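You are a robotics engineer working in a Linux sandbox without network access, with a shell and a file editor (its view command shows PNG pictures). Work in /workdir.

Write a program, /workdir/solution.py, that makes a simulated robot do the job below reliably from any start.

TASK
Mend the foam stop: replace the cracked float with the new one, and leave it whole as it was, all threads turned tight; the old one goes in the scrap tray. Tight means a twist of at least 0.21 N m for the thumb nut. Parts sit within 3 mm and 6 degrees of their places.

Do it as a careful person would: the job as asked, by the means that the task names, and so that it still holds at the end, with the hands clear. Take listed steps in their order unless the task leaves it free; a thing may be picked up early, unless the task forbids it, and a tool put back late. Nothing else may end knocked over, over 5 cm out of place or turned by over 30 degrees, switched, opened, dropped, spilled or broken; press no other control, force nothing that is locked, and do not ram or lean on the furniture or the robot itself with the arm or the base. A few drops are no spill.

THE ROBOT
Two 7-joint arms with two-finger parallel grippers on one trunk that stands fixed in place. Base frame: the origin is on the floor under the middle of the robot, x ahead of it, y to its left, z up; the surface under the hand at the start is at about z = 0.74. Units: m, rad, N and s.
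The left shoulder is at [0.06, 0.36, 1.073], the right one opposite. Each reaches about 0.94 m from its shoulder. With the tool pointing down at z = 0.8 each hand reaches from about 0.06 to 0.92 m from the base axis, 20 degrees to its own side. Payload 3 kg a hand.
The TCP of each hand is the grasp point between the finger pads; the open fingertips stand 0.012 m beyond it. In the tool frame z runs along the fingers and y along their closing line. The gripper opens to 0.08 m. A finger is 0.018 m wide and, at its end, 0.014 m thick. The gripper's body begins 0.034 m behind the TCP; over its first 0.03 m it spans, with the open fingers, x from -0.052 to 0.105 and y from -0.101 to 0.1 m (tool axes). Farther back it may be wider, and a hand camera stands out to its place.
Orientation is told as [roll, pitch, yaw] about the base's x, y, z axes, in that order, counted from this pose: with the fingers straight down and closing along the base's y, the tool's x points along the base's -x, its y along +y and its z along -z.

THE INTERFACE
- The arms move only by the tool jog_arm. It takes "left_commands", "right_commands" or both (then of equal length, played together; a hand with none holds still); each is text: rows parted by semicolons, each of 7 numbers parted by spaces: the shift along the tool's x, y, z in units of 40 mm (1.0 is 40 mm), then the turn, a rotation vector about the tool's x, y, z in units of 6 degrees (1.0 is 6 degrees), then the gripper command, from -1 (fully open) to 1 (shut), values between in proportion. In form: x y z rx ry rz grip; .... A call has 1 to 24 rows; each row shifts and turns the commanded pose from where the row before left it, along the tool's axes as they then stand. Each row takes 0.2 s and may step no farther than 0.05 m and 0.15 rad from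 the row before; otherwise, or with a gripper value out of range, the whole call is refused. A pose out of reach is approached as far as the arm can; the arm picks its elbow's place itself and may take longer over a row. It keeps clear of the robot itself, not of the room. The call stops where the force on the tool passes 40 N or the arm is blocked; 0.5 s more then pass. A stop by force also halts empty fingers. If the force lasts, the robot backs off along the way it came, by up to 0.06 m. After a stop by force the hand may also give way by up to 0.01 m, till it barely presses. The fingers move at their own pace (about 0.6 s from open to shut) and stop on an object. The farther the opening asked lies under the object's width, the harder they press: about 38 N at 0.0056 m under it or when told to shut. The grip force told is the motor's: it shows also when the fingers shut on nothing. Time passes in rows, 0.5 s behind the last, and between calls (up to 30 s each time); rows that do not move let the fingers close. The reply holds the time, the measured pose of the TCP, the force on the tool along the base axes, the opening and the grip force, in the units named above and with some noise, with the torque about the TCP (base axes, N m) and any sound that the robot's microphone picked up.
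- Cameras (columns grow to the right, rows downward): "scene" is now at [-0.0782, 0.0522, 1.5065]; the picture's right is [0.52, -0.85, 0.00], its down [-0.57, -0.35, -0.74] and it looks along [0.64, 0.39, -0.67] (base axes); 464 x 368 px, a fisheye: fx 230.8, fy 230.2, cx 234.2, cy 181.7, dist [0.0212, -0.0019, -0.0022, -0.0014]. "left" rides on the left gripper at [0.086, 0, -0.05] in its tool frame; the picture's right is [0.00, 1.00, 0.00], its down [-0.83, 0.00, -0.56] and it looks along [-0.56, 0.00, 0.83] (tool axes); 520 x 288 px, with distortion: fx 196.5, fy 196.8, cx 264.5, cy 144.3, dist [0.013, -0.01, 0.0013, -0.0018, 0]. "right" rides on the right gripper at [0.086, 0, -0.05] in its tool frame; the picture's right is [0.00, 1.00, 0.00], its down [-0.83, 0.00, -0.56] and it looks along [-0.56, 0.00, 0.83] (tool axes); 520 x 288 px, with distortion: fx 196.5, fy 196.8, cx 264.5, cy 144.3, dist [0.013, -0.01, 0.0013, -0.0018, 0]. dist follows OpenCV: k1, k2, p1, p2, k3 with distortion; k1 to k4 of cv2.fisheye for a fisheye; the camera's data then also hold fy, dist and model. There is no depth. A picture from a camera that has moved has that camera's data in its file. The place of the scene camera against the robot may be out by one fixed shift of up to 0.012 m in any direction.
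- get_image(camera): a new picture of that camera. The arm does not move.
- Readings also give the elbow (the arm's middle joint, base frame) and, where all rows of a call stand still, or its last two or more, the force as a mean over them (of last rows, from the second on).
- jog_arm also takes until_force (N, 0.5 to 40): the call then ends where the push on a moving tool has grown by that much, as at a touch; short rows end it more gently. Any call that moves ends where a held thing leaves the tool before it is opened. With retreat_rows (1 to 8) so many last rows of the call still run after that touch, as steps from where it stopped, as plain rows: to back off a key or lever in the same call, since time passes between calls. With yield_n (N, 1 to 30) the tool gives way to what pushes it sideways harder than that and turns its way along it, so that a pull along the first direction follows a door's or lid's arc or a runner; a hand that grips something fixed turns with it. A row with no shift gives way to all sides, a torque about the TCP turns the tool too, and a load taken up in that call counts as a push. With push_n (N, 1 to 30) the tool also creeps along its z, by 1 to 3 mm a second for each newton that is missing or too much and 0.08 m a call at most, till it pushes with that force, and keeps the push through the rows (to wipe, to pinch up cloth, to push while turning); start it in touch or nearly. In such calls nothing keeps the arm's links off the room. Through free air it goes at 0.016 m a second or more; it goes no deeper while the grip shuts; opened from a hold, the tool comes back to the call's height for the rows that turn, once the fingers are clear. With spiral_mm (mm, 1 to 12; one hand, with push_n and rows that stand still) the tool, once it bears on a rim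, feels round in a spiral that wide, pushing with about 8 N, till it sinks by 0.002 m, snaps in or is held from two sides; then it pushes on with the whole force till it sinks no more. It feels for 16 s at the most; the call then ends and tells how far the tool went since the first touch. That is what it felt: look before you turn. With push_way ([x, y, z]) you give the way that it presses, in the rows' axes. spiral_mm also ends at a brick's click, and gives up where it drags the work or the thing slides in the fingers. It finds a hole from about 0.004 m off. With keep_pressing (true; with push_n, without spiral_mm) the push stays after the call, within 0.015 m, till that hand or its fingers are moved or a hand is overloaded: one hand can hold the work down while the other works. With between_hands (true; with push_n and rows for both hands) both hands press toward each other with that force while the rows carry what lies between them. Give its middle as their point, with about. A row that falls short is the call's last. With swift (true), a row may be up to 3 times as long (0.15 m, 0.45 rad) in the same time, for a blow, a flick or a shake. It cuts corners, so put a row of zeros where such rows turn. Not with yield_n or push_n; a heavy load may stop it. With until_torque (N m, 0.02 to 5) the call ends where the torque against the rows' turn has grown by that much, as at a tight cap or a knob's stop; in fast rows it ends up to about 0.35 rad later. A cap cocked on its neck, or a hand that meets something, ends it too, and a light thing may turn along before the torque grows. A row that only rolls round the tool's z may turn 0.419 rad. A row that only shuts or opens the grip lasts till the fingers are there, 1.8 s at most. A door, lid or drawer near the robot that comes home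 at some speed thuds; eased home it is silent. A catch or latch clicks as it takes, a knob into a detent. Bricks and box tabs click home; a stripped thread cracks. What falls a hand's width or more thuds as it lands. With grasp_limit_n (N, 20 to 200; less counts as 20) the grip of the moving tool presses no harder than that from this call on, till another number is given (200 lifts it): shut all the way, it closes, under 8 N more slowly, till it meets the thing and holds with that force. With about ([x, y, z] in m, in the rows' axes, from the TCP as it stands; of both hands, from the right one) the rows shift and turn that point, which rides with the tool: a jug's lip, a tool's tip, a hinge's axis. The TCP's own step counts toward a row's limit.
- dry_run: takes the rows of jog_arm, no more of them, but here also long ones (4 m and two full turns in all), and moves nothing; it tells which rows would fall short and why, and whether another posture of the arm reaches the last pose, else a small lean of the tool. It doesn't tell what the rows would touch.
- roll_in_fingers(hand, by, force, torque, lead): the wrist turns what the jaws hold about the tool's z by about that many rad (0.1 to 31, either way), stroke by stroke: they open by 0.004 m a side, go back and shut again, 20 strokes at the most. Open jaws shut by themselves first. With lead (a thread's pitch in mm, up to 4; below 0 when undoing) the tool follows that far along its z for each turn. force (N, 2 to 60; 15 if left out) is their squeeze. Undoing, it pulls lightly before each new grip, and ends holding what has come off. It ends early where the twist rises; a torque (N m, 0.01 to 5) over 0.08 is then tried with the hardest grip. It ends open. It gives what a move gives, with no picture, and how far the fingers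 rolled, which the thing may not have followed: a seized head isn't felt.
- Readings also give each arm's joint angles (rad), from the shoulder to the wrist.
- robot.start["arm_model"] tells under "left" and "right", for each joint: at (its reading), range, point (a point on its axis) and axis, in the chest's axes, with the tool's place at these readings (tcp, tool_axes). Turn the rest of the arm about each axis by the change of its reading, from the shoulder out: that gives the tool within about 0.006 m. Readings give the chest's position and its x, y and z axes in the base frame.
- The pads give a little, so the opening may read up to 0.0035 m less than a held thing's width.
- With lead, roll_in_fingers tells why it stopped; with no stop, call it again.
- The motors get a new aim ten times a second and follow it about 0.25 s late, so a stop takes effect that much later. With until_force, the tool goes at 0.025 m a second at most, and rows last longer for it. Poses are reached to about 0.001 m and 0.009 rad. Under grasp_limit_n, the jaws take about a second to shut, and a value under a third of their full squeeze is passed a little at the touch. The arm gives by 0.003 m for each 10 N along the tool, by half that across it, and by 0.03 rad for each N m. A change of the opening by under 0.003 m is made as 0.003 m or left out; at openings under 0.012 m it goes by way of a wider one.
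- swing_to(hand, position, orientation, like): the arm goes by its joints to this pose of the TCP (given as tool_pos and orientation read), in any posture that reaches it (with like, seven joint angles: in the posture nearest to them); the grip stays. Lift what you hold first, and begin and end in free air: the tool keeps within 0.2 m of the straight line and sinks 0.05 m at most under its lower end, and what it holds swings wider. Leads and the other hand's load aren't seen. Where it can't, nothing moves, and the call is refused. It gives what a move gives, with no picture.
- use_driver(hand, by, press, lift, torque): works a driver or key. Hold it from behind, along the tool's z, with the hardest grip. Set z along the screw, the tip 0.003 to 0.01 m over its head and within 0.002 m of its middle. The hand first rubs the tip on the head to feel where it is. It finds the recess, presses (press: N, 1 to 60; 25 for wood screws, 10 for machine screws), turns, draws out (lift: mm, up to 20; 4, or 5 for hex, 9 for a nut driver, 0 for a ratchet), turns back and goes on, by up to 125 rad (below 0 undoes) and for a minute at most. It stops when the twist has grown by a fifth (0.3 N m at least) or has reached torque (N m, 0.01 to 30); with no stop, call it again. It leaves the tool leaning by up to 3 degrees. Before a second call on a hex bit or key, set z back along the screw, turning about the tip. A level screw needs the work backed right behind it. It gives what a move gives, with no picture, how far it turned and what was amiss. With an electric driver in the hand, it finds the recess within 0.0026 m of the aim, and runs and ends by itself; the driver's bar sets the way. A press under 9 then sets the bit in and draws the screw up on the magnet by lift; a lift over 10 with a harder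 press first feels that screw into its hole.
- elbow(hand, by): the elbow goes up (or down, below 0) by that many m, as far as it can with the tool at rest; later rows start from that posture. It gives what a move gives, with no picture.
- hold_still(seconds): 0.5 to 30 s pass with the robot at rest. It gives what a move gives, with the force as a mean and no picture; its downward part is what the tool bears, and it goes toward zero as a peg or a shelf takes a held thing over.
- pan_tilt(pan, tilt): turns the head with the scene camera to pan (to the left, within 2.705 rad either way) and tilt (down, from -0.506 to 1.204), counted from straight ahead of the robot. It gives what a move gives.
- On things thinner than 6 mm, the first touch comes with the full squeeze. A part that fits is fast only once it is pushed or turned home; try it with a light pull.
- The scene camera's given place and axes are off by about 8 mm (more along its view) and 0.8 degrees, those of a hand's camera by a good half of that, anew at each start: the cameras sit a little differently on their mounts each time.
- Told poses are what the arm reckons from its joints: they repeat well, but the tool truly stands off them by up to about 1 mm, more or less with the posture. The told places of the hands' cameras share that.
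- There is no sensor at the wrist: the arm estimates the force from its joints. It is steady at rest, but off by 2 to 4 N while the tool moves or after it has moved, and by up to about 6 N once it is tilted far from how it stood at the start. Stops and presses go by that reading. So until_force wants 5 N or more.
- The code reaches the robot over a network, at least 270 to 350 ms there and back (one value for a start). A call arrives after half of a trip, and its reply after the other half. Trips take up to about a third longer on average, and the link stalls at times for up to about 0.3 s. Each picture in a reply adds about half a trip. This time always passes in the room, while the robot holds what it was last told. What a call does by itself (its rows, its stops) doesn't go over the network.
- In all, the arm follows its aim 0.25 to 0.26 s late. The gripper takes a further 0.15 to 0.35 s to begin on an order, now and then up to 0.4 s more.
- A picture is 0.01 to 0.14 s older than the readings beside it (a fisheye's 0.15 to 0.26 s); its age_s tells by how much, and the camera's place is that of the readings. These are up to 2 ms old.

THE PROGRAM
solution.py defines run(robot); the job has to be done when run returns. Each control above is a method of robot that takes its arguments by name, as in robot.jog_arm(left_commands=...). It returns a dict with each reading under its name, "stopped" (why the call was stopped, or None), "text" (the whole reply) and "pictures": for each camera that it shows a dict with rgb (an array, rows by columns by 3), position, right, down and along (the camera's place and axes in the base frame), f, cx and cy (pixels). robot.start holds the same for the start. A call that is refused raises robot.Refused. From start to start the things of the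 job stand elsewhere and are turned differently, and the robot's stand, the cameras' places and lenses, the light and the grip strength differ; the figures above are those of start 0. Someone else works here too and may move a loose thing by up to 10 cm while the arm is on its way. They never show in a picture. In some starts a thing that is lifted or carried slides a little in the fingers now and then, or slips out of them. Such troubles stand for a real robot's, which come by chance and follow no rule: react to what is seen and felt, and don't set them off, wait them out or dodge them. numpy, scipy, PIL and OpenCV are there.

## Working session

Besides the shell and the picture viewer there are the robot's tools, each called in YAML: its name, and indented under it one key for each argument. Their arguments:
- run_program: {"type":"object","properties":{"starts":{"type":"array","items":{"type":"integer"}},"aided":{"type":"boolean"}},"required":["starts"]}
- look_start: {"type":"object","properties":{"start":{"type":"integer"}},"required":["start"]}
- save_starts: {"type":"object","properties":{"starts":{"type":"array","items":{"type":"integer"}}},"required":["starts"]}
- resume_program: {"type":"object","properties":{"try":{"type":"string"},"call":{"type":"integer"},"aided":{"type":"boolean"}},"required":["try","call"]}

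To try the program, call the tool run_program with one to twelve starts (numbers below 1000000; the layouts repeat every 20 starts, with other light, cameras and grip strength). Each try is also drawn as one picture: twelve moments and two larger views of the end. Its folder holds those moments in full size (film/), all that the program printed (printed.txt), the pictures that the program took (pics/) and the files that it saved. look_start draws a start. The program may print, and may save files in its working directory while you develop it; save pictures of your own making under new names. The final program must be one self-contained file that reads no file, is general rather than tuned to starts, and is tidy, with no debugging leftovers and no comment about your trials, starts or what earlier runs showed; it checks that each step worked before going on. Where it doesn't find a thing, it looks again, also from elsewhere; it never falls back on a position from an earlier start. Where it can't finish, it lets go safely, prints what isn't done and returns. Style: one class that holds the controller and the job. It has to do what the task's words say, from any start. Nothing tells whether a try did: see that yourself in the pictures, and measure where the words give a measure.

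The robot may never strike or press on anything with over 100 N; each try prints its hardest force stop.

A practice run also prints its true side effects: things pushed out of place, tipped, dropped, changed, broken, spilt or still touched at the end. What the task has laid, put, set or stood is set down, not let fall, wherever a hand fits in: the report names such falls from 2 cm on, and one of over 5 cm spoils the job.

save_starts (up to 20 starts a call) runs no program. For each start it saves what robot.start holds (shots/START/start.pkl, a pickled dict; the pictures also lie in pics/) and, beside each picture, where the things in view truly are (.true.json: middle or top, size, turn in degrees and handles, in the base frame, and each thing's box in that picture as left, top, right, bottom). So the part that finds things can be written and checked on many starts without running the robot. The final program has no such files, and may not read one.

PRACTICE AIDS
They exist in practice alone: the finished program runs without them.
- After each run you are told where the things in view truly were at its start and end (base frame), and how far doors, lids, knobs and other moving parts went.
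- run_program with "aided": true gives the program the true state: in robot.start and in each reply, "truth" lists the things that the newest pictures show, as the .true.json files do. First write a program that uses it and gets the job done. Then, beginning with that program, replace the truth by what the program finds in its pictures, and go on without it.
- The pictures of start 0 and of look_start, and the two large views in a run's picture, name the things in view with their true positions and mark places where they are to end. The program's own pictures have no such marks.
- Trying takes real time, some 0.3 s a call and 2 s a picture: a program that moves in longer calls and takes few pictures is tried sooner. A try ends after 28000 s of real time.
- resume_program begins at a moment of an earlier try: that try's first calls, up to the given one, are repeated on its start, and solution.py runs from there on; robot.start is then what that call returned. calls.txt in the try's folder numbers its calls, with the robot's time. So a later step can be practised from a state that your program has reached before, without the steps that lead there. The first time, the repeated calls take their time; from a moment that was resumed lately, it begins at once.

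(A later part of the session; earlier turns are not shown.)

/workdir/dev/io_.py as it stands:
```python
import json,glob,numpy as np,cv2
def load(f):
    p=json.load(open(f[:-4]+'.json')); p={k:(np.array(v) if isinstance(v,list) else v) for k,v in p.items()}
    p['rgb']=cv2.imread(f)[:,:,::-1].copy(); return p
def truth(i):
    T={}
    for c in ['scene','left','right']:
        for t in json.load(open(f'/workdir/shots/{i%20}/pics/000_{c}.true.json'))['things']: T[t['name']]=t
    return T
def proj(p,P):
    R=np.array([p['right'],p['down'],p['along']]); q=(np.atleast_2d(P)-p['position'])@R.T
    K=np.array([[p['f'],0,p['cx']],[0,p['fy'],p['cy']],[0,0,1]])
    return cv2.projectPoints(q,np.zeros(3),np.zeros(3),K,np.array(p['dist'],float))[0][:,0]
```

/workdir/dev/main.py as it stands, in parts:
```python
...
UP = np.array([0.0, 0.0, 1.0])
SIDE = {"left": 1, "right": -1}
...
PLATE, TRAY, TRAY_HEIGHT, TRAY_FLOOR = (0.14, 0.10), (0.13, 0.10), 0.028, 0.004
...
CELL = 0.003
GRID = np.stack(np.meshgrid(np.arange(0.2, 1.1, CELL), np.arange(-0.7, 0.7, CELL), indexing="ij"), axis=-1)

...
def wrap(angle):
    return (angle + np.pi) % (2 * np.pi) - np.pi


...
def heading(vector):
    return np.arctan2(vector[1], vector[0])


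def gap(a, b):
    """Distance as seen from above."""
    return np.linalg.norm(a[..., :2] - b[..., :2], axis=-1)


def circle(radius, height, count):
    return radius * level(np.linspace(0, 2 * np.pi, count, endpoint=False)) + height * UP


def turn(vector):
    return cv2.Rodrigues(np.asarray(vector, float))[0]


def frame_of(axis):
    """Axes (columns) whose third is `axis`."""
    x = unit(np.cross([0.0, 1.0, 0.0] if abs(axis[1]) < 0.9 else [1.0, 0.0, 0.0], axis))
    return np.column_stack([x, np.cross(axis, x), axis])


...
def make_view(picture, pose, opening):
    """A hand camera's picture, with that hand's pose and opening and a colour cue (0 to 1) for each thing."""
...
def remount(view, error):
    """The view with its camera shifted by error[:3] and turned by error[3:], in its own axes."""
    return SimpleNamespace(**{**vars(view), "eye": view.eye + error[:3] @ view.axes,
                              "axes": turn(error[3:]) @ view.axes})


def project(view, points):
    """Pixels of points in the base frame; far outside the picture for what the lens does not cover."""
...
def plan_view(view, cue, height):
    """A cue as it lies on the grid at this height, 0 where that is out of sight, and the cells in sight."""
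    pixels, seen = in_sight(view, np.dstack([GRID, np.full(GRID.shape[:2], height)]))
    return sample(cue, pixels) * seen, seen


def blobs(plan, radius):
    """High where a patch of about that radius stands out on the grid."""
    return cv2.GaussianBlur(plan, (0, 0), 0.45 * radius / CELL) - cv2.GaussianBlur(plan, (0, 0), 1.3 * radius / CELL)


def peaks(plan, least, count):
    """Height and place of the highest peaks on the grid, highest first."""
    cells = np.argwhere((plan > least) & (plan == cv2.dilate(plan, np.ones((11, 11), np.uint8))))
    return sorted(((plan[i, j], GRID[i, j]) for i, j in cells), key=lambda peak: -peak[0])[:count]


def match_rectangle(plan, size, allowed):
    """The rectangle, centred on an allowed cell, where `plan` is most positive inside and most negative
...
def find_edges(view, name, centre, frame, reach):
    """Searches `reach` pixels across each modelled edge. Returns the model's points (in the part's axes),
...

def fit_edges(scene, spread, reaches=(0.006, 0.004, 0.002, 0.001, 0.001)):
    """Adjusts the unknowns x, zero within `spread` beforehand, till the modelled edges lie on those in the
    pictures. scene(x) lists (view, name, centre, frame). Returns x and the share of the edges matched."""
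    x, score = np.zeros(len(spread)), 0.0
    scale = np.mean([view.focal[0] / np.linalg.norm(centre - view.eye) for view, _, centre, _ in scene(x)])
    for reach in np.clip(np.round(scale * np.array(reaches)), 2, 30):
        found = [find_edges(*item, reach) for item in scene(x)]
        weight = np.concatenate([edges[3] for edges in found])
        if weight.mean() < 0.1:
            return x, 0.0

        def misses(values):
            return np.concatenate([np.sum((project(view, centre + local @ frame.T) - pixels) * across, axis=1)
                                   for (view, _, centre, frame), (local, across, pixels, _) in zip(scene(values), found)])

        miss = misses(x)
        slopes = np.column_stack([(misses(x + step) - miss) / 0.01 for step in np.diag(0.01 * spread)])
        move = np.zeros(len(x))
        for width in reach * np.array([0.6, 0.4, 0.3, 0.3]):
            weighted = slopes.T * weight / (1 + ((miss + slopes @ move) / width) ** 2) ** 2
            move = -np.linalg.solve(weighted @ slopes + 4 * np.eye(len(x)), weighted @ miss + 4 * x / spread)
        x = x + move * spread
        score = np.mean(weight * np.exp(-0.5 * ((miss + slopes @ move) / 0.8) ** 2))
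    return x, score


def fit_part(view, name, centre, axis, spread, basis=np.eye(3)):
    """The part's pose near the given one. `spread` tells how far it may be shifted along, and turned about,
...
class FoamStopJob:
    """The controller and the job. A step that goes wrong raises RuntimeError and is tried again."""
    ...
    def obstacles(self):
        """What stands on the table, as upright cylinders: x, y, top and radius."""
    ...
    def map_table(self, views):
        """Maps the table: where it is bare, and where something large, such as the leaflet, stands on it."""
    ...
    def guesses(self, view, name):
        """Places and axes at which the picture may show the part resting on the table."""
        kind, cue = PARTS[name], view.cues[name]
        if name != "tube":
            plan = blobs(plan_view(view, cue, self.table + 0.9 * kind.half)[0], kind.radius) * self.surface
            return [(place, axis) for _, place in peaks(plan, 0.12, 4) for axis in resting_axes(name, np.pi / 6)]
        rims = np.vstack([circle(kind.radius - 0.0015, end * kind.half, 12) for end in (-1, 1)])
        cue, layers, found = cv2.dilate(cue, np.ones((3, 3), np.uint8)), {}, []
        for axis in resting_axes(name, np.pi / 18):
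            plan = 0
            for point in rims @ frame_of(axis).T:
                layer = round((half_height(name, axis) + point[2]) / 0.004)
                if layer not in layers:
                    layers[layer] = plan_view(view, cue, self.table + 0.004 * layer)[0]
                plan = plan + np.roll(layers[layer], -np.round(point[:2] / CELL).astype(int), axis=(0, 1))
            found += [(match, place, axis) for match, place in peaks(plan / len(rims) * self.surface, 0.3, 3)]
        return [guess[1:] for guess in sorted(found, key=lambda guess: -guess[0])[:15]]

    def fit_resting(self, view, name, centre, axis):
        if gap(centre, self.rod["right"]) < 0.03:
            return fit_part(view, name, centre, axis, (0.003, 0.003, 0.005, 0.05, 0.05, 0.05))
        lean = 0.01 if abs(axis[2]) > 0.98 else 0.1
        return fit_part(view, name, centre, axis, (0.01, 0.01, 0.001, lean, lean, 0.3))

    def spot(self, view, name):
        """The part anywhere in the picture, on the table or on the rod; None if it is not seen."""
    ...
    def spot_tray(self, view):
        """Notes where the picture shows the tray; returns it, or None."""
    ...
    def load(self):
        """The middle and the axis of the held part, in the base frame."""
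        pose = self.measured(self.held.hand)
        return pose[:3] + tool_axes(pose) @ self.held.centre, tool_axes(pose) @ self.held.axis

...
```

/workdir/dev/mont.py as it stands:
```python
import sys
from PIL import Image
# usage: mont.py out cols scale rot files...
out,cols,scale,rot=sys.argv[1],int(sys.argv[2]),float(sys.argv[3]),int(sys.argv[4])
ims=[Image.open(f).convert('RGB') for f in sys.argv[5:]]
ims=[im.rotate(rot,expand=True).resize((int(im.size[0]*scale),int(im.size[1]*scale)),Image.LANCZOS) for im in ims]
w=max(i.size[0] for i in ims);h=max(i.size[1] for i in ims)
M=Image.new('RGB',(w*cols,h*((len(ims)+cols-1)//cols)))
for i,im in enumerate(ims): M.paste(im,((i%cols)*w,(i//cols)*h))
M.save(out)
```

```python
        if quarters != 0 or abs(tilt - kind.tilt) > 0.1:
            return self.put_aside()
        seat = self.rod[held.hand] + self.loose_seat(held.name) * UP
        hand, pose = self.choose(self.postures(held.hand, seat, tilt, held.centre), "the rod")
        self.travel(hand, self.hover(hand, pose))
        self.inspect()
        pose[4], _ = righting_tilt(held.name, tilt, held.axis)
        pose[:3] = seat - tool_axes(pose) @ held.centre
        self.jog(hand, self.hover(hand, pose), 0.01)
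        for feel in (False, False, True, False, True, False):
            if feel:
                self.command(hand, "jog_arm", **self.rows(hand, np.array([self.aim[hand]] * 3)), push_n=8, spiral_mm=4,
                             push_way=[float(value) for value in -tool_axes(self.aim[hand])[2]])
            else:
                self.lower(hand, self.load()[0][2] - seat[2] + 0.005, 0.003)
            self.inspect()
            if self.load()[0][2] < seat[2] + 0.0033:
                return self.release()
        raise RuntimeError(f"the {kind.label} does not go onto its seat")

    @staticmethod
    def loose_seat(name):
        """The height to which a part sinks on the rod by itself."""
        return PARTS[name].seat + THREAD * (name == "nut")

    def is_aside(self, name):
        part = self.parts[name]
        return part.axis[2] > 0.98 and gap(part.centre, self.rod["right"]) > 0.1 and not self.in_tray(name, -0.02)

    def in_tray(self, name, margin=0.012):
        offset = (self.parts[name].centre - self.tray.centre) @ self.tray.axes
        return np.all(np.abs(offset[:2]) < np.array(TRAY) / 2 - margin) and offset[2] < TRAY_HEIGHT + 0.005

    def is_on_rod(self, name):
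        part = self.parts[name]
        return (gap(part.centre, self.rod["right"]) < 0.005 and part.axis[2] > 0.99
                and part.centre[2] < self.table + self.loose_seat(name) + 0.004)

    def recover(self):
        """Gets the hands back into free air after a step has gone wrong."""
        for hand in SIDE:
            if self.jaws[hand] == 0 and not (self.held and self.held.hand == hand):
                self.set_jaws(hand, max(self.state[f"{hand}_opening"] + 0.015, 0.045))
                self.command(hand, "hold_still", seconds=2)
            self.rise(hand)

    def bring(self, name, put, arrived):
        """Moves a part by `put` till `arrived` holds for where it is seen, whatever happens to it on the way."""
        label, last_seen, troubled = PARTS[name].label, self.rod["right"], False
        for _ in range(14):
            try:
                if troubled:
                    troubled = False
                    self.recover()
                if not self.held:
                    if not self.parts[name]:
                        self.note(name, self.search(lambda view: self.spot(view, name), label, last_seen))
                    if arrived(name):
                        return
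                    last_seen = self.parts[name].centre
                    self.pick(name, put == self.put_on_rod)
                put()
            except RuntimeError as trouble:
                print(f"Trying again: {trouble}.")
                troubled = True
                last_seen = min(self.aim.values(), key=lambda pose: pose[2])[:3]
        raise RuntimeError(f"the {label} could not be brought to its place")

    # The job

    def refit(self, name):
        self.bring(name, self.put_on_rod, self.is_on_rod)
        self.note(name, self.parts[name], sure=True, fitted=True)

    def nip_up(self, hand):
        """Turns the nut on with the hardest grip; returns the twist that it stood."""
        pose = self.aim[hand].copy()
        pose[5] = heading(pose[:2] - SHOULDER[hand]) - 0.6 * SIDE[hand]
        self.move(hand, pose)
        self.set_jaws(hand, 0, force=200)
        slack, twists = self.state[f"{hand}_ft_torque"][2], []
        for _ in range(4):
            self.jog(hand, self.aim[hand] - [0, 0, 0, 0, 0, 0.09], 1, 0.03, until_torque=0.6)
            twists.append(self.state[f"{hand}_ft_torque"][2] - slack)
        self.set_jaws(hand, 0.05)
        return np.median(twists)

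    def tighten(self):
        """Runs the nut down its thread, and checks that it is home and stands the twist asked for."""
        kind = PARTS["nut"]
        for _ in range(3):
            hand = self.approach("nut", True)
            for _ in range(5):
                if self.command(hand, "roll_in_fingers", hand=hand, by=31, force=15, lead=PITCH_MM, torque=0.3):
                    break
            twist = self.nip_up(hand)
            self.rise(hand)
            view = self.look(hand)
            nut = best_fit(self.fit_resting(view, "nut", self.rod[hand] + height * UP, UP)
                           for height in (kind.seat, kind.seat + THREAD))
            if nut:
                self.note("nut", nut, sure=True, fitted=True)
                if twist > TIGHT and nut.centre[2] < self.rod[hand][2] + kind.seat + 0.002:
                    return
        raise RuntimeError("the thumb nut does not turn tight")

    def clear_hands(self):
        """Sets down what is still held, and takes both hands away."""
        try:
            self.recover()
            if self.held:
                self.put_aside()
        except (RuntimeError, self.robot.Refused) as trouble:
            print(f"While letting go: {trouble}.")
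        if self.held:
            hand, self.held = self.held.hand, None
            self.lower(hand, self.aim[hand][2] - self.table, 0.004)
            self.set_jaws(hand, 0.08)
            self.rise(hand)
        for hand in sorted(SIDE, key=lambda hand: self.aim[hand][2]) if self.rod else ():
            self.park(hand)

    def run(self):
        steps = [
            ("finding the things", self.survey),
            ("taking off the nut", lambda: self.bring("nut", self.put_aside, self.is_aside)),
            ("taking off the head", lambda: self.bring("head", self.put_aside, self.is_aside)),
            ("taking off the tube", lambda: self.bring("tube", self.put_aside, self.is_aside)),
            ("scrapping the cracked float", lambda: self.bring("old", self.put_in_tray, self.in_tray)),
            ("fitting the new float", lambda: self.refit("new")),
            ("refitting the tube", lambda: self.refit("tube")),
            ("refitting the head", lambda: self.refit("head")),
            ("refitting the nut", lambda: self.refit("nut")),
            ("tightening the nut", self.tighten),
        ]
        troubles = (RuntimeError, LookupError, self.robot.Refused)
        try:
            while steps:
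                steps[0][1]()
                steps.pop(0)
            print("The foam stop is mended, and the cracked float lies in the scrap tray.")
        except troubles as trouble:
            print(f"Stopped: {trouble}. Not done: {', '.join(title for title, _ in steps)}.")
        try:
            self.clear_hands()
        except troubles as trouble:
            print(f"The hands are not clear: {trouble}.")


def run(robot):
    FoamStopJob(robot).run()
```

```text
New file created successfully at /workdir/dev/main.py
```

```bash
cd /workdir; python --version; cat > dev/off.py <<'EOF'
import sys; sys.path.insert(0,'/workdir/dev')
from io_ import load,truth
import glob,json,time,pickle
from main import *
import main
np.set_printoptions(precision=4,suppress=True,linewidth=220)
CAM=np.array([[0,1,0],[-0.8280,0,-0.5607],[-0.5607,0,0.8280]])
def V(f,opening=0.08):
    p=load(f); A=np.array([p['right'],p['down'],p['along']]); tool=A.T@CAM
    tcp=p['position']-tool@np.array([0.086,0,-0.05])
    pose=np.r_[tcp,Rotation.from_matrix(tool*[-1,1,-1]).as_euler('xyz')]
    v=make_view(p,pose,opening); v.rgb=p['rgb']; return v
def draw(view,items,size=300,margin=12):
    allp=[];F=[]
    for name,c,a in items:
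        fr=frame_of(a); local,across,px,w=find_edges(view,name,c,fr,2)
        m=project(view,c+local@fr.T); allp.append(m); F.append((m,px,w))
    allp=np.concatenate(allp); allp=allp[allp[:,0]>-500]
    if not len(allp): allp=np.array([[0,0],[520,288]])
    mid=(allp.min(0)+allp.max(0))/2; half=(allp.max(0)-allp.min(0)).max()/2+margin; s=size/(2*half)
    M=np.array([[s,0,size/2-s*mid[0]],[0,s,size/2-s*mid[1]]])
    im=cv2.warpAffine(view.rgb,M,(size,size),flags=cv2.INTER_CUBIC)
    for m,px,w in F:
        for a,b,k in zip(m,px,w):
            cv2.circle(im,tuple(int(q) for q in np.round(M@[*a,1])),1,(0,255,0) if k>0.4 and np.linalg.norm(a-b)<1 else (255,0,0),-1)
    return im
def mont(ims,cols,out='/workdir/pics/a.png'):
    h,w=ims[0].shape[:2]; M=np.zeros((h*((len(ims)+cols-1)//cols),w*cols,3),np.uint8)
    for i,im in enumerate(ims): M[(i//cols)*h:(i//cols+1)*h,(i%cols)*w:(i%cols+1)*w]=im
    cv2.imwrite(out,M[:,:,::-1])
def job(i=0):
    return FoamStopJob(SimpleNamespace(start=pickle.load(open(f'/workdir/shots/{i%20}/start.pkl','rb'))))
def mapim(j,T=None):
    im=np.zeros(GRID.shape[:2]+(3,),np.uint8); im[...,1]=np.clip(j.wood_room*1500,0,255); im[...,0]=(j.tall_room<=0)*200; im[...,2]=j.surface*90
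    px=lambda p:(int((p[1]+0.7)/CELL),int((p[0]-0.2)/CELL))
    if T:
        for n,t in T.items():
            if 'centre' not in t: continue
            c=np.array(t['centre']); R=turn(np.radians(t['yaw'])*UP); s=np.array(t['size'])/2
            cv2.polylines(im,[np.array([px(c+R@(s*[a,b,0])) for a,b in ((1,1),(-1,1),(-1,-1),(1,-1))])],True,(255,255,255),1)
    if j.rod:
        for o in j.obstacles(): cv2.circle(im,px(o),max(1,int(o[3]/CELL)),(255,255,0),1)
    return im[::-1,::-1]
EOF
cat > dev/t7.py <<'EOF'
from off import *
ims=[]
for d in sorted(glob.glob('/workdir/runs/011_*')):
    i=int(d.split('start')[1]); T=truth(i); top=np.array(T['thumb nut']['centre']); j=job(i)
    L=sorted(glob.glob(d+'/pics/*left.png')); R=sorted(glob.glob(d+'/pics/*right.png'))
    vs=[V(f) for f in [L[0],R[0],R[1]]]; cv=[V(f) for f in L[1:5]]
    t=time.time(); j.map_table(vs); t1=time.time()-t
    plans = [plan_view(view, view.cues["nut"], j.table + 0.153)[0] for view in vs]
    agreed = np.sort([blobs(plan, 0.0164) for plan in plans], axis=0)[-2]
    pk=peaks(agreed*j.surface,0.1,3); print(i,'map %.1fs'%t1,[(round(float(a),2),(p-top[:2]).round(3)) for a,p in pk])
    t0=top+[0.007,-0.008,0]
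    x,s=fit_edges(lambda x:[(remount(v,x[:6]),'nut',t0+x[6:],np.eye(3)) for v in cv],np.array([0.004] * 3 + [0.007] * 3 + [0.01, 0.01, 0.003]),(0.018, 0.012, 0.008, 0.005, 0.003, 0.002, 0.001, 0.001))
    j.rod={h:t0+x[6:]-0.153*UP for h in SIDE}; views=vs+[remount(v,x[:6]) for v in cv]
    j.map_table(views)
    plate = np.mean([plan_view(view, 1 - 2 * view.cues["wood"], j.table + 0.004)[0] for view in views], axis=0)
    m=match_rectangle(plate, PLATE, gap(GRID, j.rod["right"]) < 0.006); j.pipes=m[2]
    print('   cal %.2f'%s,(t0+x[6:]-top)*1000,'plate %.2f %.0f'%(m[0],np.degrees(m[2])))
    for v in views:
        t=time.time(); tr=j.spot_tray(v); t1=time.time(); f=j.spot(v,'new'); t2=time.time()
        print('     tray',None if not tr else ((tr.centre-T['scrap tray']['centre'])[:2].round(3),round(np.degrees(wrap(2*(heading(tr.axes[:,0])-np.radians(T['scrap tray']['yaw'])))/2))),'new',None if not f else ((f.centre-T['new float']['centre']).round(3),f.axis.round(2),round(f.score,2)),'%.1f %.1f'%(t1-t,t2-t1))
    ims.append(mapim(j,T))
mont(ims,4)
EOF
python dev/t7.py
```

```text
Python 3.13.15
21 map 0.1s [(0.59, array([0.001, 0.   ]))]
   cal 0.78 [-0.3095  0.2292  0.3647] plate 0.53 90
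     tray (array([-0.001,  0.009]), 3) new (array([-0.004,  0.003, -0.002]), array([ 0.85,  0.53, -0.  ]), np.float64(0.52)) 0.2 0.1
     tray (array([0.002, 0.   ]), 3) new (array([ 0.009,  0.005, -0.002]), array([-0.87,  0.5 , -0.  ]), np.float64(0.3)) 0.2 0.2
     tray (array([-0.001, -0.012]), -3) new None 0.2 0.1
     tray None new (array([ 0.001, -0.001, -0.   ]), array([0., 0., 1.]), np.float64(0.63)) 0.2 0.1
     tray (array([-0.001, -0.006]), 3) new None 0.2 0.2
     tray (array([0.002, 0.018]), -3) new (array([-0.001, -0.   ,  0.   ]), array([0., 0., 1.]), np.float64(0.72)) 0.2 0.1
     tray None new None 0.2 0.1
23 map 0.1s [(0.57, array([-0.002,  0.   ]))]
   cal 0.85 [ 0.3898  0.2334 -0.7437] plate 0.60 90Traceback (most recent call last):
  File "/workdir/dev/t7.py", line 20, in <module>
    print('     tray',None if not tr else ((tr.centre-T['scrap tray']['centre'])[:2].round(3),round(np.degrees(wrap(2*(heading(tr.axes[:,0])-np.radians(T['scrap tray']['yaw'])))/2))),'new',None if not f else ((f.centre-T['new float']['centre']).round(3),f.axis.round(2),round(f.score,2)),'%.1f %.1f'%(t1-t,t2-t1))
                                                      ~^^^^^^^^^^^^^^
KeyError: 'scrap tray'
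```

```bash
cd /workdir; python - <<'EOF'
import re
s=open('dev/t7.py').read()
s=s.replace("j=job(i)\n","j=job(i)\n    T.setdefault('scrap tray',dict(centre=[0,0,0],yaw=0,size=[0,0,0]))\n")
s=s.replace("round(f.score,2)","round(float(f.score),2)")
open('dev/t7.py','w').write(s)
EOF
python dev/t7.py | sed 's/array//g'
```

```text
21 map 0.1s [(0.59, ([0.001, 0.   ]))]
   cal 0.78 [-0.3095  0.2292  0.3647] plate 0.53 90
     tray (([-0.001,  0.009]), 3) new (([-0.004,  0.003, -0.002]), ([ 0.85,  0.53, -0.  ]), 0.52) 0.2 0.1
     tray (([0.002, 0.   ]), 3) new (([ 0.009,  0.005, -0.002]), ([-0.87,  0.5 , -0.  ]), 0.3) 0.2 0.2
     tray (([-0.001, -0.012]), -3) new None 0.2 0.1
     tray None new (([ 0.001, -0.001, -0.   ]), ([0., 0., 1.]), 0.63) 0.2 0.1
     tray (([-0.001, -0.006]), 3) new None 0.2 0.1
     tray (([0.002, 0.018]), -3) new (([-0.001, -0.   ,  0.   ]), ([0., 0., 1.]), 0.72) 0.2 0.1
     tray None new None 0.2 0.1
23 map 0.1s [(0.57, ([-0.002,  0.   ]))]
   cal 0.85 [ 0.3898  0.2334 -0.7437] plate 0.60 90
     tray (([ 0.812, -0.208]), -72) new None 0.2 0.2
     tray (([ 0.812, -0.199]), -78) new (([-0.005, -0.001,  0.   ]), ([-0., -0.,  1.]), 0.36) 0.2 0.2
     tray None new None 0.2 0.1
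     tray (([ 0.815, -0.202]), -78) new None 0.2 0.1
     tray (([ 0.812, -0.202]), -72) new None 0.2 0.1
     tray None new (([ 0.003, -0.003, -0.002]), ([ 0.31,  0.95, -0.  ]), 0.48) 0.2 0.1
     tray (([ 0.812, -0.202]), -72) new None 0.2 0.1
25 map 0.1s [(0.53, ([0.002, 0.   ]))]
   cal 0.80 [-1.1266  0.6115  0.4509] plate 0.58 90
     tray None new None 0.1 0.1
     tray (([-0.002, -0.001]), 2) new (([ 0.009,  0.013, -0.002]), ([ 0.98, -0.21,  0.  ]), 0.37) 0.2 0.2
     tray (([-0.005, -0.007]), 2) new (([ 0.014,  0.023, -0.002]), ([ 0.5 ,  0.87, -0.01]), 0.38) 0.1 0.2
     tray None new (([ 0.   , -0.005, -0.002]), ([ 0.99, -0.16,  0.02]), 0.44) 0.2 0.2
     tray (([-0.002, -0.001]), 2) new None 0.2 0.1
     tray (([0.004, 0.011]), 8) new None 0.1 0.1
     tray None new (([ 0.001, -0.001, -0.002]), ([0.95, 0.32, 0.01]), 0.5) 0.1 0.1
26 map 0.1s [(0.59, ([-0.001, -0.001]))]
   cal 0.83 [-0.9033 -0.7325 -0.7002] plate 0.68 90
     tray (([-0.004, -0.002]), -2) new None 0.2 0.1
     tray (([-0.001,  0.004]), -2) new None 0.1 0.2
     tray None new (([-0.002, -0.019, -0.002]), ([ 1.  , -0.07,  0.01]), 0.4) 0.1 0.1
     tray None new (([ 0.001, -0.008, -0.   ]), ([-0.,  0.,  1.]), 0.34) 0.1 0.1
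     tray (([-0.001,  0.001]), -2) new None 0.1 0.1
     tray (([-0.001,  0.001]), -2) new (([-0.001, -0.002, -0.   ]), ([ 0., -0.,  1.]), 0.82) 0.1 0.1
     tray None new None 0.1 0.1
27 map 0.1s [(0.6, ([-0.005,  0.001]))]
   cal 0.83 [-0.6727 -0.6775 -0.1217] plate 0.56 90
     tray (([0.743, 0.014]), 84) new (([-0.005, -0.002, -0.   ]), ([-0.,  0.,  1.]), 0.71) 0.1 0.1
     tray (([0.743, 0.02 ]), 84) new (([ 0.002,  0.015, -0.002]), ([ 0.99, -0.14, -0.  ]), 0.47) 0.1 0.1
     tray None new None 0.2 0.0
     tray (([0.749, 0.014]), 84) new (([ 0.001,  0.013, -0.002]), ([-0.95,  0.32, -0.  ]), 0.43) 0.2 0.2
     tray (([0.749, 0.014]), 78) new None 0.1 0.1
     tray (([0.746, 0.011]), 84) new None 0.1 0.0
     tray (([0.749, 0.017]), 84) new (([ 0.002, -0.004, -0.002]), ([ 1.  , -0.02, -0.02]), 0.36) 0.1 0.1
28 map 0.1s [(0.59, ([-0.002, -0.002]))]
   cal 0.82 [-0.876  -0.1412  0.4723] plate 0.50 90
     tray (([ 0.692, -0.07 ]), -78) new None 0.2 0.1
     tray (([ 0.689, -0.058]), -78) new None 0.2 0.2
     tray None new (([-0.011, -0.016,  0.   ]), ([-0.,  0.,  1.]), 0.3) 0.2 0.2
     tray (([ 0.695, -0.055]), -78) new None 0.1 0.0
     tray (([ 0.695, -0.061]), -78) new (([0.   , 0.009, 0.   ]), ([ 0., -0.,  1.]), 0.31) 0.1 0.1
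     tray (([ 0.695, -0.064]), -78) new None 0.1 0.0
     tray None new None 0.1 0.0
29 map 0.1s [(0.61, ([ 0.002, -0.01 ]))]
   cal 0.82 [ 0.3666  0.1154 -1.0073] plate 0.56 90
     tray (([ 0.  , -0.02]), 2) new (([-0.001, -0.009,  0.   ]), ([-0.,  0.,  1.]), 0.71) 0.2 0.2
     tray (([ 0.006, -0.002]), 2) new None 0.2 0.1
     tray None new (([-0.001,  0.015, -0.002]), ([ 0.99, -0.14,  0.  ]), 0.41) 0.1 0.2
     tray None new (([ 0.001, -0.005, -0.002]), ([0.92, 0.4 , 0.02]), 0.32) 0.1 0.1
     tray (([ 0.   , -0.005]), 2) new None 0.1 0.2
     tray (([0.   , 0.016]), -4) new (([ 0.001,  0.   , -0.   ]), ([ 0., -0.,  1.]), 0.84) 0.1 0.1
     tray None new None 0.1 0.1
32 map 0.1s [(0.47, ([0.005, 0.003]))]
   cal 0.75 [ 0.0439  0.7577 -0.123 ] plate 0.54 90
     tray (([ 0.719, -0.073]), -84) new None 0.1 0.1
     tray (([ 0.734, -0.079]), -84) new None 0.2 0.2
     tray None new (([ 0.004, -0.016, -0.002]), ([ 1.  , -0.09,  0.01]), 0.39) 0.2 0.2
     tray (([ 0.731, -0.079]), -84) new None 0.2 0.1
     tray (([ 0.731, -0.079]), -84) new None 0.1 0.1
     tray (([ 0.722, -0.085]), -90) new (([-0.017, -0.004, -0.002]), ([-0.09,  1.  ,  0.  ]), 0.39) 0.1 0.1
     tray (([ 0.731, -0.079]), -84) new None 0.2 0.1
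```

View /workdir/pics/a.png

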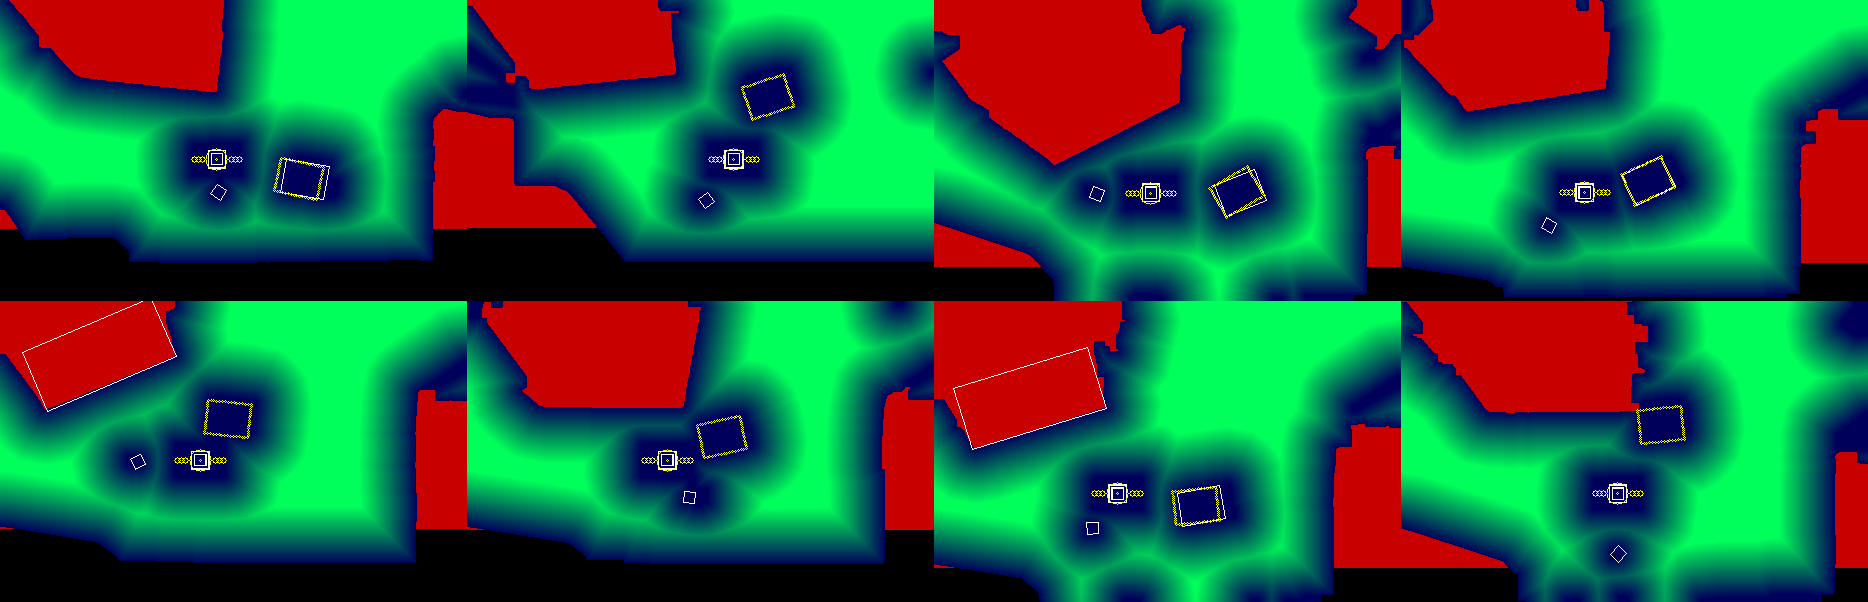

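```bash
cd /workdir; cat > dev/t8.py <<'EOF'
from off import *
ims=[]
for i,ks in [(21,[0,1]),(26,[0,1,3]),(28,[0,1,4]),(32,[0,1,5]),(25,[3])]:
    d=f'/workdir/runs/011_start{i}'; T=truth(i); N=np.array(T['new float']['centre'])
    L=sorted(glob.glob(d+'/pics/*left.png')); R=sorted(glob.glob(d+'/pics/*right.png'))
    fs=[L[0],R[0],R[1]]+L[1:5]
    for k in ks:
        v=V(fs[k]); a=draw(v,[('new',N,UP)],size=200,margin=20); rgb=v.rgb; v.rgb=np.repeat((v.cues['new']*255).astype(np.uint8)[...,None],3,2); b=draw(v,[('new',N,UP)],size=200,margin=20)
        ims.append(np.vstack([a,b]))
        plan=blobs(plan_view(v,v.cues['new'],0.757)[0],0.017); print(i,k,[(round(float(s),2),(p-N[:2]).round(3)) for s,p in peaks(plan,0.05,9) if gap(p,N)<0.05], round(fit_part(v,'new',N,UP,(0.01, 0.01, 0.001,.01,.01,.3)).score,2), 'dist %.2f'%np.linalg.norm(N-v.eye))
mont(ims,6)
EOF
python dev/t8.py; python dev/mont.py pics/b.png 3 1 0 runs/011_start25/pics/00[2479]_*.png runs/011_start25/pics/01[02]_left.png runs/011_start29/pics/01[02]_left.png
```

```text
21 0 [(0.55, array([-0.008,  0.005]))] 0.7 dist 0.42
21 1 [(0.55, array([0.007, 0.005]))] 0.71 dist 0.50
26 0 [(0.45, array([0.007, 0.006]))] 0.43 dist 0.50
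26 1 [] 0.0 dist 0.60
26 3 [(0.58, array([ 0.004, -0.018]))] 0.28 dist 0.31
28 0 [(0.51, array([0.004, 0.005]))] 0.14 dist 0.53
28 1 [] 0.0 dist 0.46
28 4 [(0.49, array([0.001, 0.008]))] 0.77 dist 0.31
32 0 [] 0.0 dist 0.48
32 1 [] 0.0 dist 0.52
32 5 [(0.54, array([0.021, 0.01 ])), (0.54, array([-0.006,  0.004]))] 0.16 dist 0.36
25 3 [(0.55, array([-0.009, -0.009])), (0.54, array([-0.003,  0.015]))] 0.21 dist 0.34
```

View /workdir/pics/a.png

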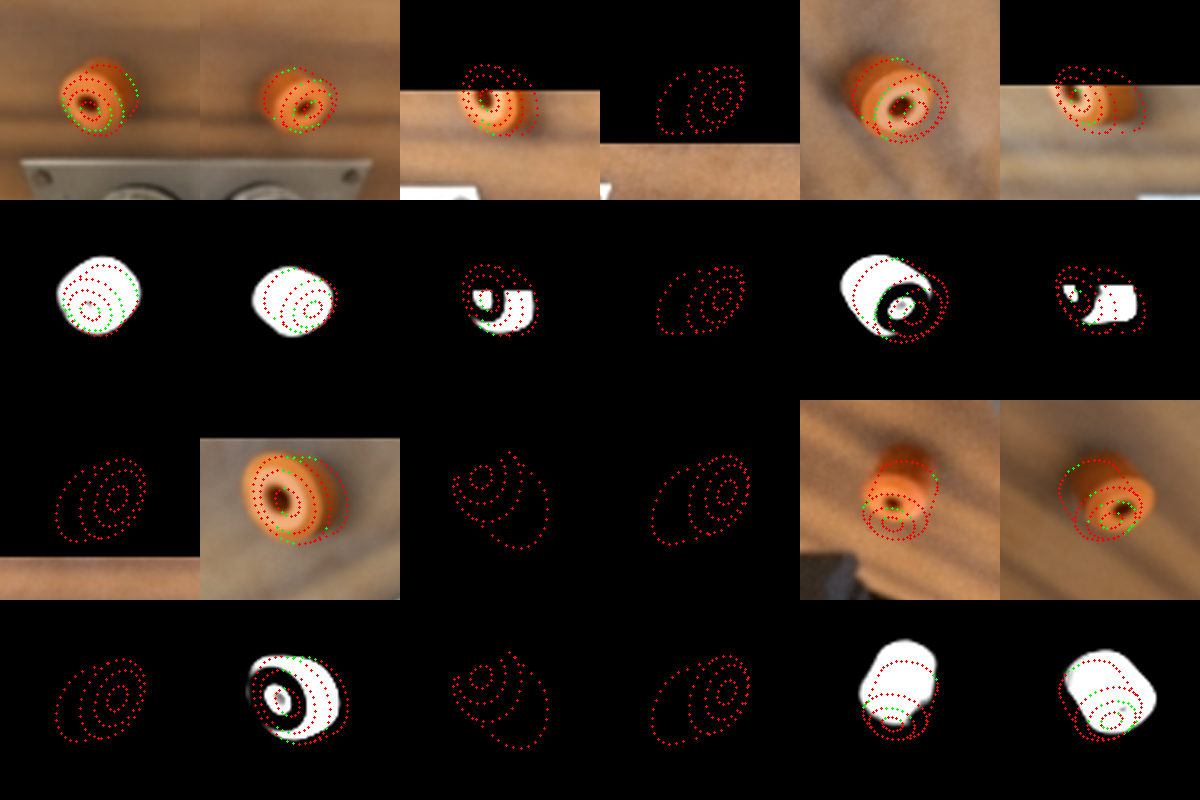

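View /workdir/pics/b.png

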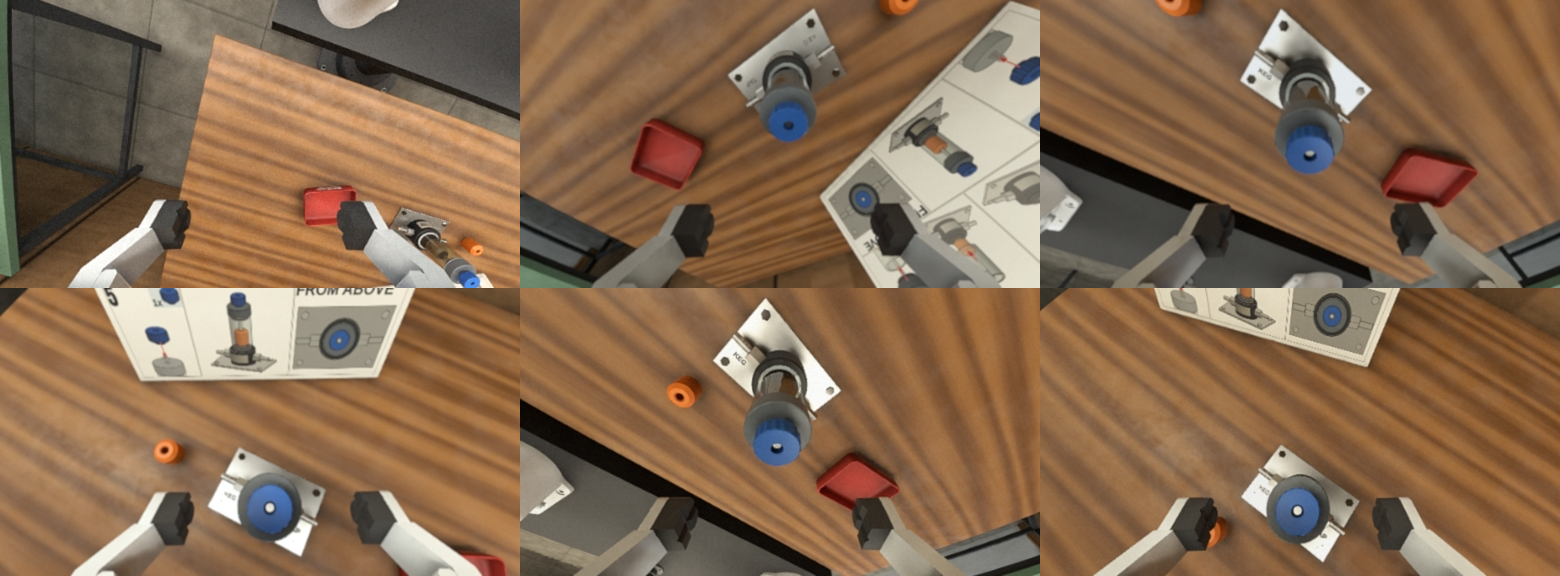

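```bash
cd /workdir; python - <<'EOF'
s=open('dev/main.py').read()
s=s.replace("np.arange(0.2, 1.1, CELL)","np.arange(0.12, 1.1, CELL)")
s=s.replace("0.45 * radius / CELL) - cv2.GaussianBlur(plan, (0, 0), 1.3 * radius / CELL)","0.75 * radius / CELL) - cv2.GaussianBlur(plan, (0, 0), 1.9 * radius / CELL)")
s=s.replace("reaches=(0.006, 0.004, 0.002, 0.001, 0.001)","reaches=(0.008, 0.006, 0.004, 0.002, 0.001, 0.001)")
s=s.replace("peaks(plan, 0.12, 4)","peaks(plan, 0.08, 4)")
open('dev/main.py','w').write(s)
s=open('dev/off.py').read().replace("(p[0]-0.2)","(p[0]-0.12)")
open('dev/off.py','w').write(s)
s=open('dev/t7.py').read().replace("f=j.spot(v,'new')","f=j.spot(v if k<3 else remount(cv[k-3],x[:6]),'new')").replace("for v in views:","for k,v in enumerate(views):")
open('dev/t7.py','w').write(s)
EOF
python dev/t7.py | sed 's/array//g' | grep -v 'new None' | sed 's/.*new/   new/'
cat > dev/t9.py <<'EOF'
from off import *
j=job(4); A=np.array([0.525,0.1,0.74]); j.rod={h:A for h in SIDE}
P8='/workdir/runs/008_start4/pics/'; P9='/workdir/runs/009_start4/pics/'; P10='/workdir/runs/010_start4/pics/'
# calibrate right camera on the nut on the table
fs=[(P8+'052_right.png',.05),(P8+'074_right.png',.08),(P8+'099_right.png',.08),(P9+'119_right.png',.033),(P9+'108_right.png',.08),(P10+'211_right.png',.06),(P10+'215_right.png',.031)]
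vs=[V(f,o) for f,o in fs]; N=np.array([0.419,-0.019,0.75])
x,s=fit_edges(lambda x:[(remount(v,x[:6]),'nut',N+x[6:],np.eye(3)) for v in vs],np.array([0.004] * 3 + [0.007] * 3 + [0.001, 0.001, 0.001]),(0.018, 0.012, 0.008, 0.005, 0.003, 0.002, 0.001, 0.001))
print(x,s); M=x[:6]
j.surface=np.ones(GRID.shape[:2],bool)&(GRID[...,0]>0.27)&~((GRID[...,0]>0.66)&(GRID[...,1]>0.1))
ims=[]
for f,o,name,c in [(P8+'052_right.png',.05,'nut',N),(P8+'074_right.png',.08,'nut',N),(P8+'074_right.png',.08,'head',[.42,-.12,.753]),(P8+'099_right.png',.08,'head',[.42,-.12,.753]),(P8+'099_right.png',.08,'tube',[.42,-.22,.78]),
   (P9+'108_right.png',.08,'head',[.42,-.12,.753]),(P9+'110_right.png',.06,'tube',[.42,-.22,.78]),(P9+'110_right.png',.06,'head',[.42,-.12,.753]),(P8+'056_right.png',.08,'head',A+.13*UP),(P8+'078_right.png',.08,'tube',A+.085*UP),(P8+'103_right.png',.08,'old',A+.072*UP),(P9+'110_right.png',.06,'old',A+.072*UP),(P9+'130_right.png',.05,'old',[.637,-.088,.763]),
   (P8+'056_right.png',.08,'nut',None),(P8+'103_right.png',.08,'head',None),(P8+'103_right.png',.08,'tube',None),(P8+'074_right.png',.08,'tube',None),(P8+'099_right.png',.08,'old',None),(P9+'130_right.png',.08,'head',None)]:
    v=remount(V(f,o),M); t=time.time(); main.SEEN=0.05; r=j.spot(v,name)
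    print(f[-13:],name,'%.1fs'%(time.time()-t),None if r is None else (((r.centre-c)*1000).round(1) if c is not None else r.centre,r.axis.round(2),round(float(r.score),2)), '' if c is None or name not in('nut','head') or c[2]>0.8 else 'inverted %.2f'%j.fit_resting(v,name,np.array(c),-UP).score)
    if r: ims.append(draw(v,[(name,r.centre,r.axis)],size=240))
for f,o,name,rise in [(P8+'045_right.png',.031,'nut',.008),(P8+'067_right.png',.0536,'head',.008),(P8+'092_right.png',.0503,'tube',.040),(P9+'119_right.png',.033,'old',.009),(P9+'123_right.png',.033,'old',.009)]:
    v=remount(V(f,o),M)
    for slide in (0,.006,.012,-.006):
        r=fit_part(v,name,v.tcp-(rise+slide)*UP,UP,(0.005, 0.001, 0.005, 0.005, 0.02, 0.005),v.tool)
        print(f[-13:],name,((r.centre-v.tcp)*1000).round(1),r.axis.round(3),round(float(r.score),2))
        if slide==0: ims.append(draw(v,[(name,r.centre,r.axis)],size=240))
mont(ims,7)
EOF
python dev/t9.py | sed 's/array//g'
```

```text
21 map 0.1s [(0.53, ([-0.001, -0.003]))]
   cal 0.78 [-0.3095  0.2292  0.3647] plate 0.53 90
   new (([-0.004, -0.   , -0.   ]), ([0., 0., 1.]), 0.71) 0.2 0.2
   new (([ 0.   , -0.005, -0.   ]), ([-0., -0.,  1.]), 0.72) 0.2 0.2
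   new (([ 0.001, -0.001, -0.   ]), ([0., 0., 1.]), 0.63) 0.2 0.2
   new (([-0.001, -0.   , -0.   ]), ([0., 0., 1.]), 0.71) 0.2 0.1
23 map 0.1s [(0.47, ([-0.001,  0.   ]))]
   cal 0.85 [ 0.3898  0.2334 -0.7437] plate 0.60 90
   new (([-0.001,  0.008,  0.   ]), ([-0., -0.,  1.]), 0.77) 0.2 0.3
   new (([ 0.005, -0.001, -0.002]), ([0.86, 0.51, 0.01]), 0.48) 0.2 0.2
   new (([-0.,  0.,  0.]), ([ 0., -0.,  1.]), 0.78) 0.2 0.1
25 map 0.1s [(0.34, ([ 0.003, -0.003]))]
   cal 0.80 [-1.1266  0.6115  0.4509] plate 0.59 90
   new (([ 0.002, -0.005, -0.   ]), ([-0., -0.,  1.]), 0.78) 0.2 0.3
   new (([ 0.   , -0.018, -0.002]), ([ 0.98, -0.22,  0.01]), 0.5) 0.2 0.2
   new (([-0.002,  0.   , -0.   ]), ([-0., -0.,  1.]), 0.78) 0.2 0.2
   new (([-0.002,  0.001,  0.   ]), ([ 0., -0.,  1.]), 0.82) 0.2 0.1
26 map 0.1s [(0.5, ([-0.003,  0.002]))]
   cal 0.83 [-0.9033 -0.7325 -0.7002] plate 0.69 90
   new (([-0.001, -0.009, -0.002]), ([ 1.  , -0.09,  0.02]), 0.51) 0.2 0.2
   new (([ 0.002, -0.001, -0.002]), ([0.94, 0.34, 0.01]), 0.54) 0.2 0.2
   new (([-0.001, -0.002, -0.   ]), ([ 0., -0.,  1.]), 0.82) 0.2 0.1
27 map 0.1s [(0.52, ([-0.004,  0.001]))]
   cal 0.83 [-0.6727 -0.6775 -0.1217] plate 0.56 90
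   new (([-0.005, -0.002, -0.   ]), ([-0.,  0.,  1.]), 0.71) 0.2 0.1
   new (([-0.002,  0.005, -0.   ]), ([-0., -0.,  1.]), 0.8) 0.2 0.1
   new (([-0.001, -0.002, -0.   ]), ([ 0., -0.,  1.]), 0.81) 0.2 0.1
   new (([-0., -0., -0.]), ([ 0., -0.,  1.]), 0.55) 0.2 0.1
   new (([ 0., -0., -0.]), ([ 0., -0.,  1.]), 0.87) 0.2 0.1
28 map 0.1s [(0.53, ([-0.004, -0.002]))]
   cal 0.82 [-0.876  -0.1412  0.4723] plate 0.50 90
   new (([-0.01 , -0.016,  0.   ]), ([-0.,  0.,  1.]), 0.31) 0.2 0.2
   new (([ 0.002,  0.001, -0.002]), ([-0.87,  0.5 , -0.01]), 0.48) 0.2 0.1
29 map 0.1s [(0.52, ([ 0.  , -0.01]))]
   cal 0.82 [ 0.3666  0.1154 -1.0073] plate 0.55 90
   new (([-0.001, -0.009,  0.   ]), ([-0.,  0.,  1.]), 0.71) 0.2 0.2
   new (([-0.008, -0.01 , -0.   ]), ([-0., -0.,  1.]), 0.77) 0.2 0.1
   new (([ 0.002, -0.001, -0.   ]), ([ 0., -0.,  1.]), 0.87) 0.2 0.2
   new (([ 0.001,  0.   , -0.   ]), ([ 0., -0.,  1.]), 0.84) 0.2 0.1
32 map 0.1s [(0.25, ([0.006, 0.003]))]
   cal 0.75 [ 0.0439  0.7577 -0.123 ] plate 0.53 90
   new (([ 0.005, -0.006, -0.002]), ([ 1.  , -0.09,  0.01]), 0.58) 0.2 0.2
   new (([ 0.   ,  0.001, -0.   ]), ([0., 0., 1.]), 0.81) 0.2 0.1
[-0.0014  0.0054  0.0014  0.0028 -0.0016  0.0009 -0.0002  0.0002 -0.0001] 0.6416322296388112
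052_right.png nut 0.2s (([-0.4,  0.2,  0.2]), ([ 0., -0.,  1.]), 0.82) inverted 0.31
074_right.png nut 0.2s (([-0.4, -0.3,  0.2]), ([-0.,  0.,  1.]), 0.83) inverted 0.35
074_right.png head 0.4s (([-0.1,  0.6, -0.3]), ([ 0., -0.,  1.]), 0.77) inverted 0.30
099_right.png head 0.3s (([-0.4, -0.1, -0.1]), ([-0., -0.,  1.]), 0.82) inverted 0.38
099_right.png tube 0.3s (([0.1, 1.2, 0.1]), ([ 0., -0.,  1.]), 0.75) 
108_right.png head 0.5s (([-5.7, -5.1,  0. ]), ([-0., -0., -1.]), 0.55) inverted 0.19
110_right.png tube 0.4s (([109.5, 364.1, -14.5]), ([0.99, 0.01, 0.11]), 0.27) 
110_right.png head 0.6s (([ -0.6, -96.4,   0. ]), ([-0.,  0.,  1.]), 0.3) inverted 0.29
056_right.png head 0.6s (([-0.4,  1.1, -0.9]), ([ 0.  , -0.01,  1.  ]), 0.68) 
078_right.png tube 0.5s (([-0.6,  1.3,  0.3]), ([0.01, 0.  , 1.  ]), 0.65) 
103_right.png old 0.4s (([-0.7,  0.9,  0.3]), ([0.01, 0.01, 1.  ]), 0.55) 
110_right.png old 0.2s (([-2.1,  0.3, -0.1]), ([0., 0., 1.]), 0.58) 
130_right.png old 0.2s (([-3.2,  0.7, -3.9]), ([0., 0., 1.]), 0.71) 
056_right.png nut 0.0s None 
103_right.png head 0.5s (([0.6556, 0.4585, 0.7529]), ([ 0., -0.,  1.]), 0.3) 
103_right.png tube 0.3s (([0.8513, 0.0945, 0.7655]), ([-0.16,  0.98, -0.09]), 0.24) 
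074_right.png tube 0.2s (([ 0.625 , -0.0762,  0.78  ]), ([0., 0., 1.]), 0.13) 
099_right.png old 0.2s (([0.5846, 0.0838, 0.757 ]), ([ 0.,  1., -0.]), 0.13) 
130_right.png head 0.3s (([ 0.6601, -0.0232,  0.753 ]), ([ 0., -0.,  1.]), 0.14) 
045_right.png nut [ 0.6  0.4 -8. ] [0.008 0.    1.   ] 0.55
045_right.png nut [ 0.9  0.4 -8.2] [0.009 0.    1.   ] 0.58
045_right.png nut [ -0.    0.3 -20.8] [-0.002  0.     1.   ] 0.25
045_right.png nut [ 0.3  0.4 -7.7] [0.006 0.    1.   ] 0.55
067_right.png head [ 4.   0.4 -9. ] [-0.012  0.     1.   ] 0.45
067_right.png head [ 2.7  0.6 -8.4] [-0.  0.  1.] 0.34
067_right.png head [  1.8   0.4 -23.7] [-0.003  0.     1.   ] 0.25
067_right.png head [ 3.8  0.4 -8.9] [-0.011  0.     1.   ] 0.44
092_right.png tube [  1.6   0.8 -40.3] [ 0.012 -0.002  1.   ] 0.73
092_right.png tube [  1.6   0.8 -40.3] [ 0.012 -0.002  1.   ] 0.73
092_right.png tube [  1.5   0.7 -40.3] [ 0.008 -0.003  1.   ] 0.73
092_right.png tube [  1.6   0.8 -40.3] [ 0.012 -0.002  1.   ] 0.73
119_right.png old [ -2.    0.1 -10.5] [-0.006  0.002  1.   ] 0.75
119_right.png old [ -2.    0.1 -10.5] [-0.006  0.001  1.   ] 0.75
119_right.png old [ -2.    0.1 -10.6] [-0.004  0.001  1.   ] 0.75
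119_right.png old [ -2.    0.1 -10.4] [-0.007  0.002  1.   ] 0.75
123_right.png old [ -1.9   0.7 -10.5] [-0.002  0.001  1.   ] 0.72
123_right.png old [ -1.9   0.7 -10.6] [-0.002  0.001  1.   ] 0.72
123_right.png old [ -1.9   0.7 -10.6] [-0.002  0.001  1.   ] 0.72
123_right.png old [ -1.9   0.7 -10.4] [-0.002  0.001  1.   ] 0.71
```

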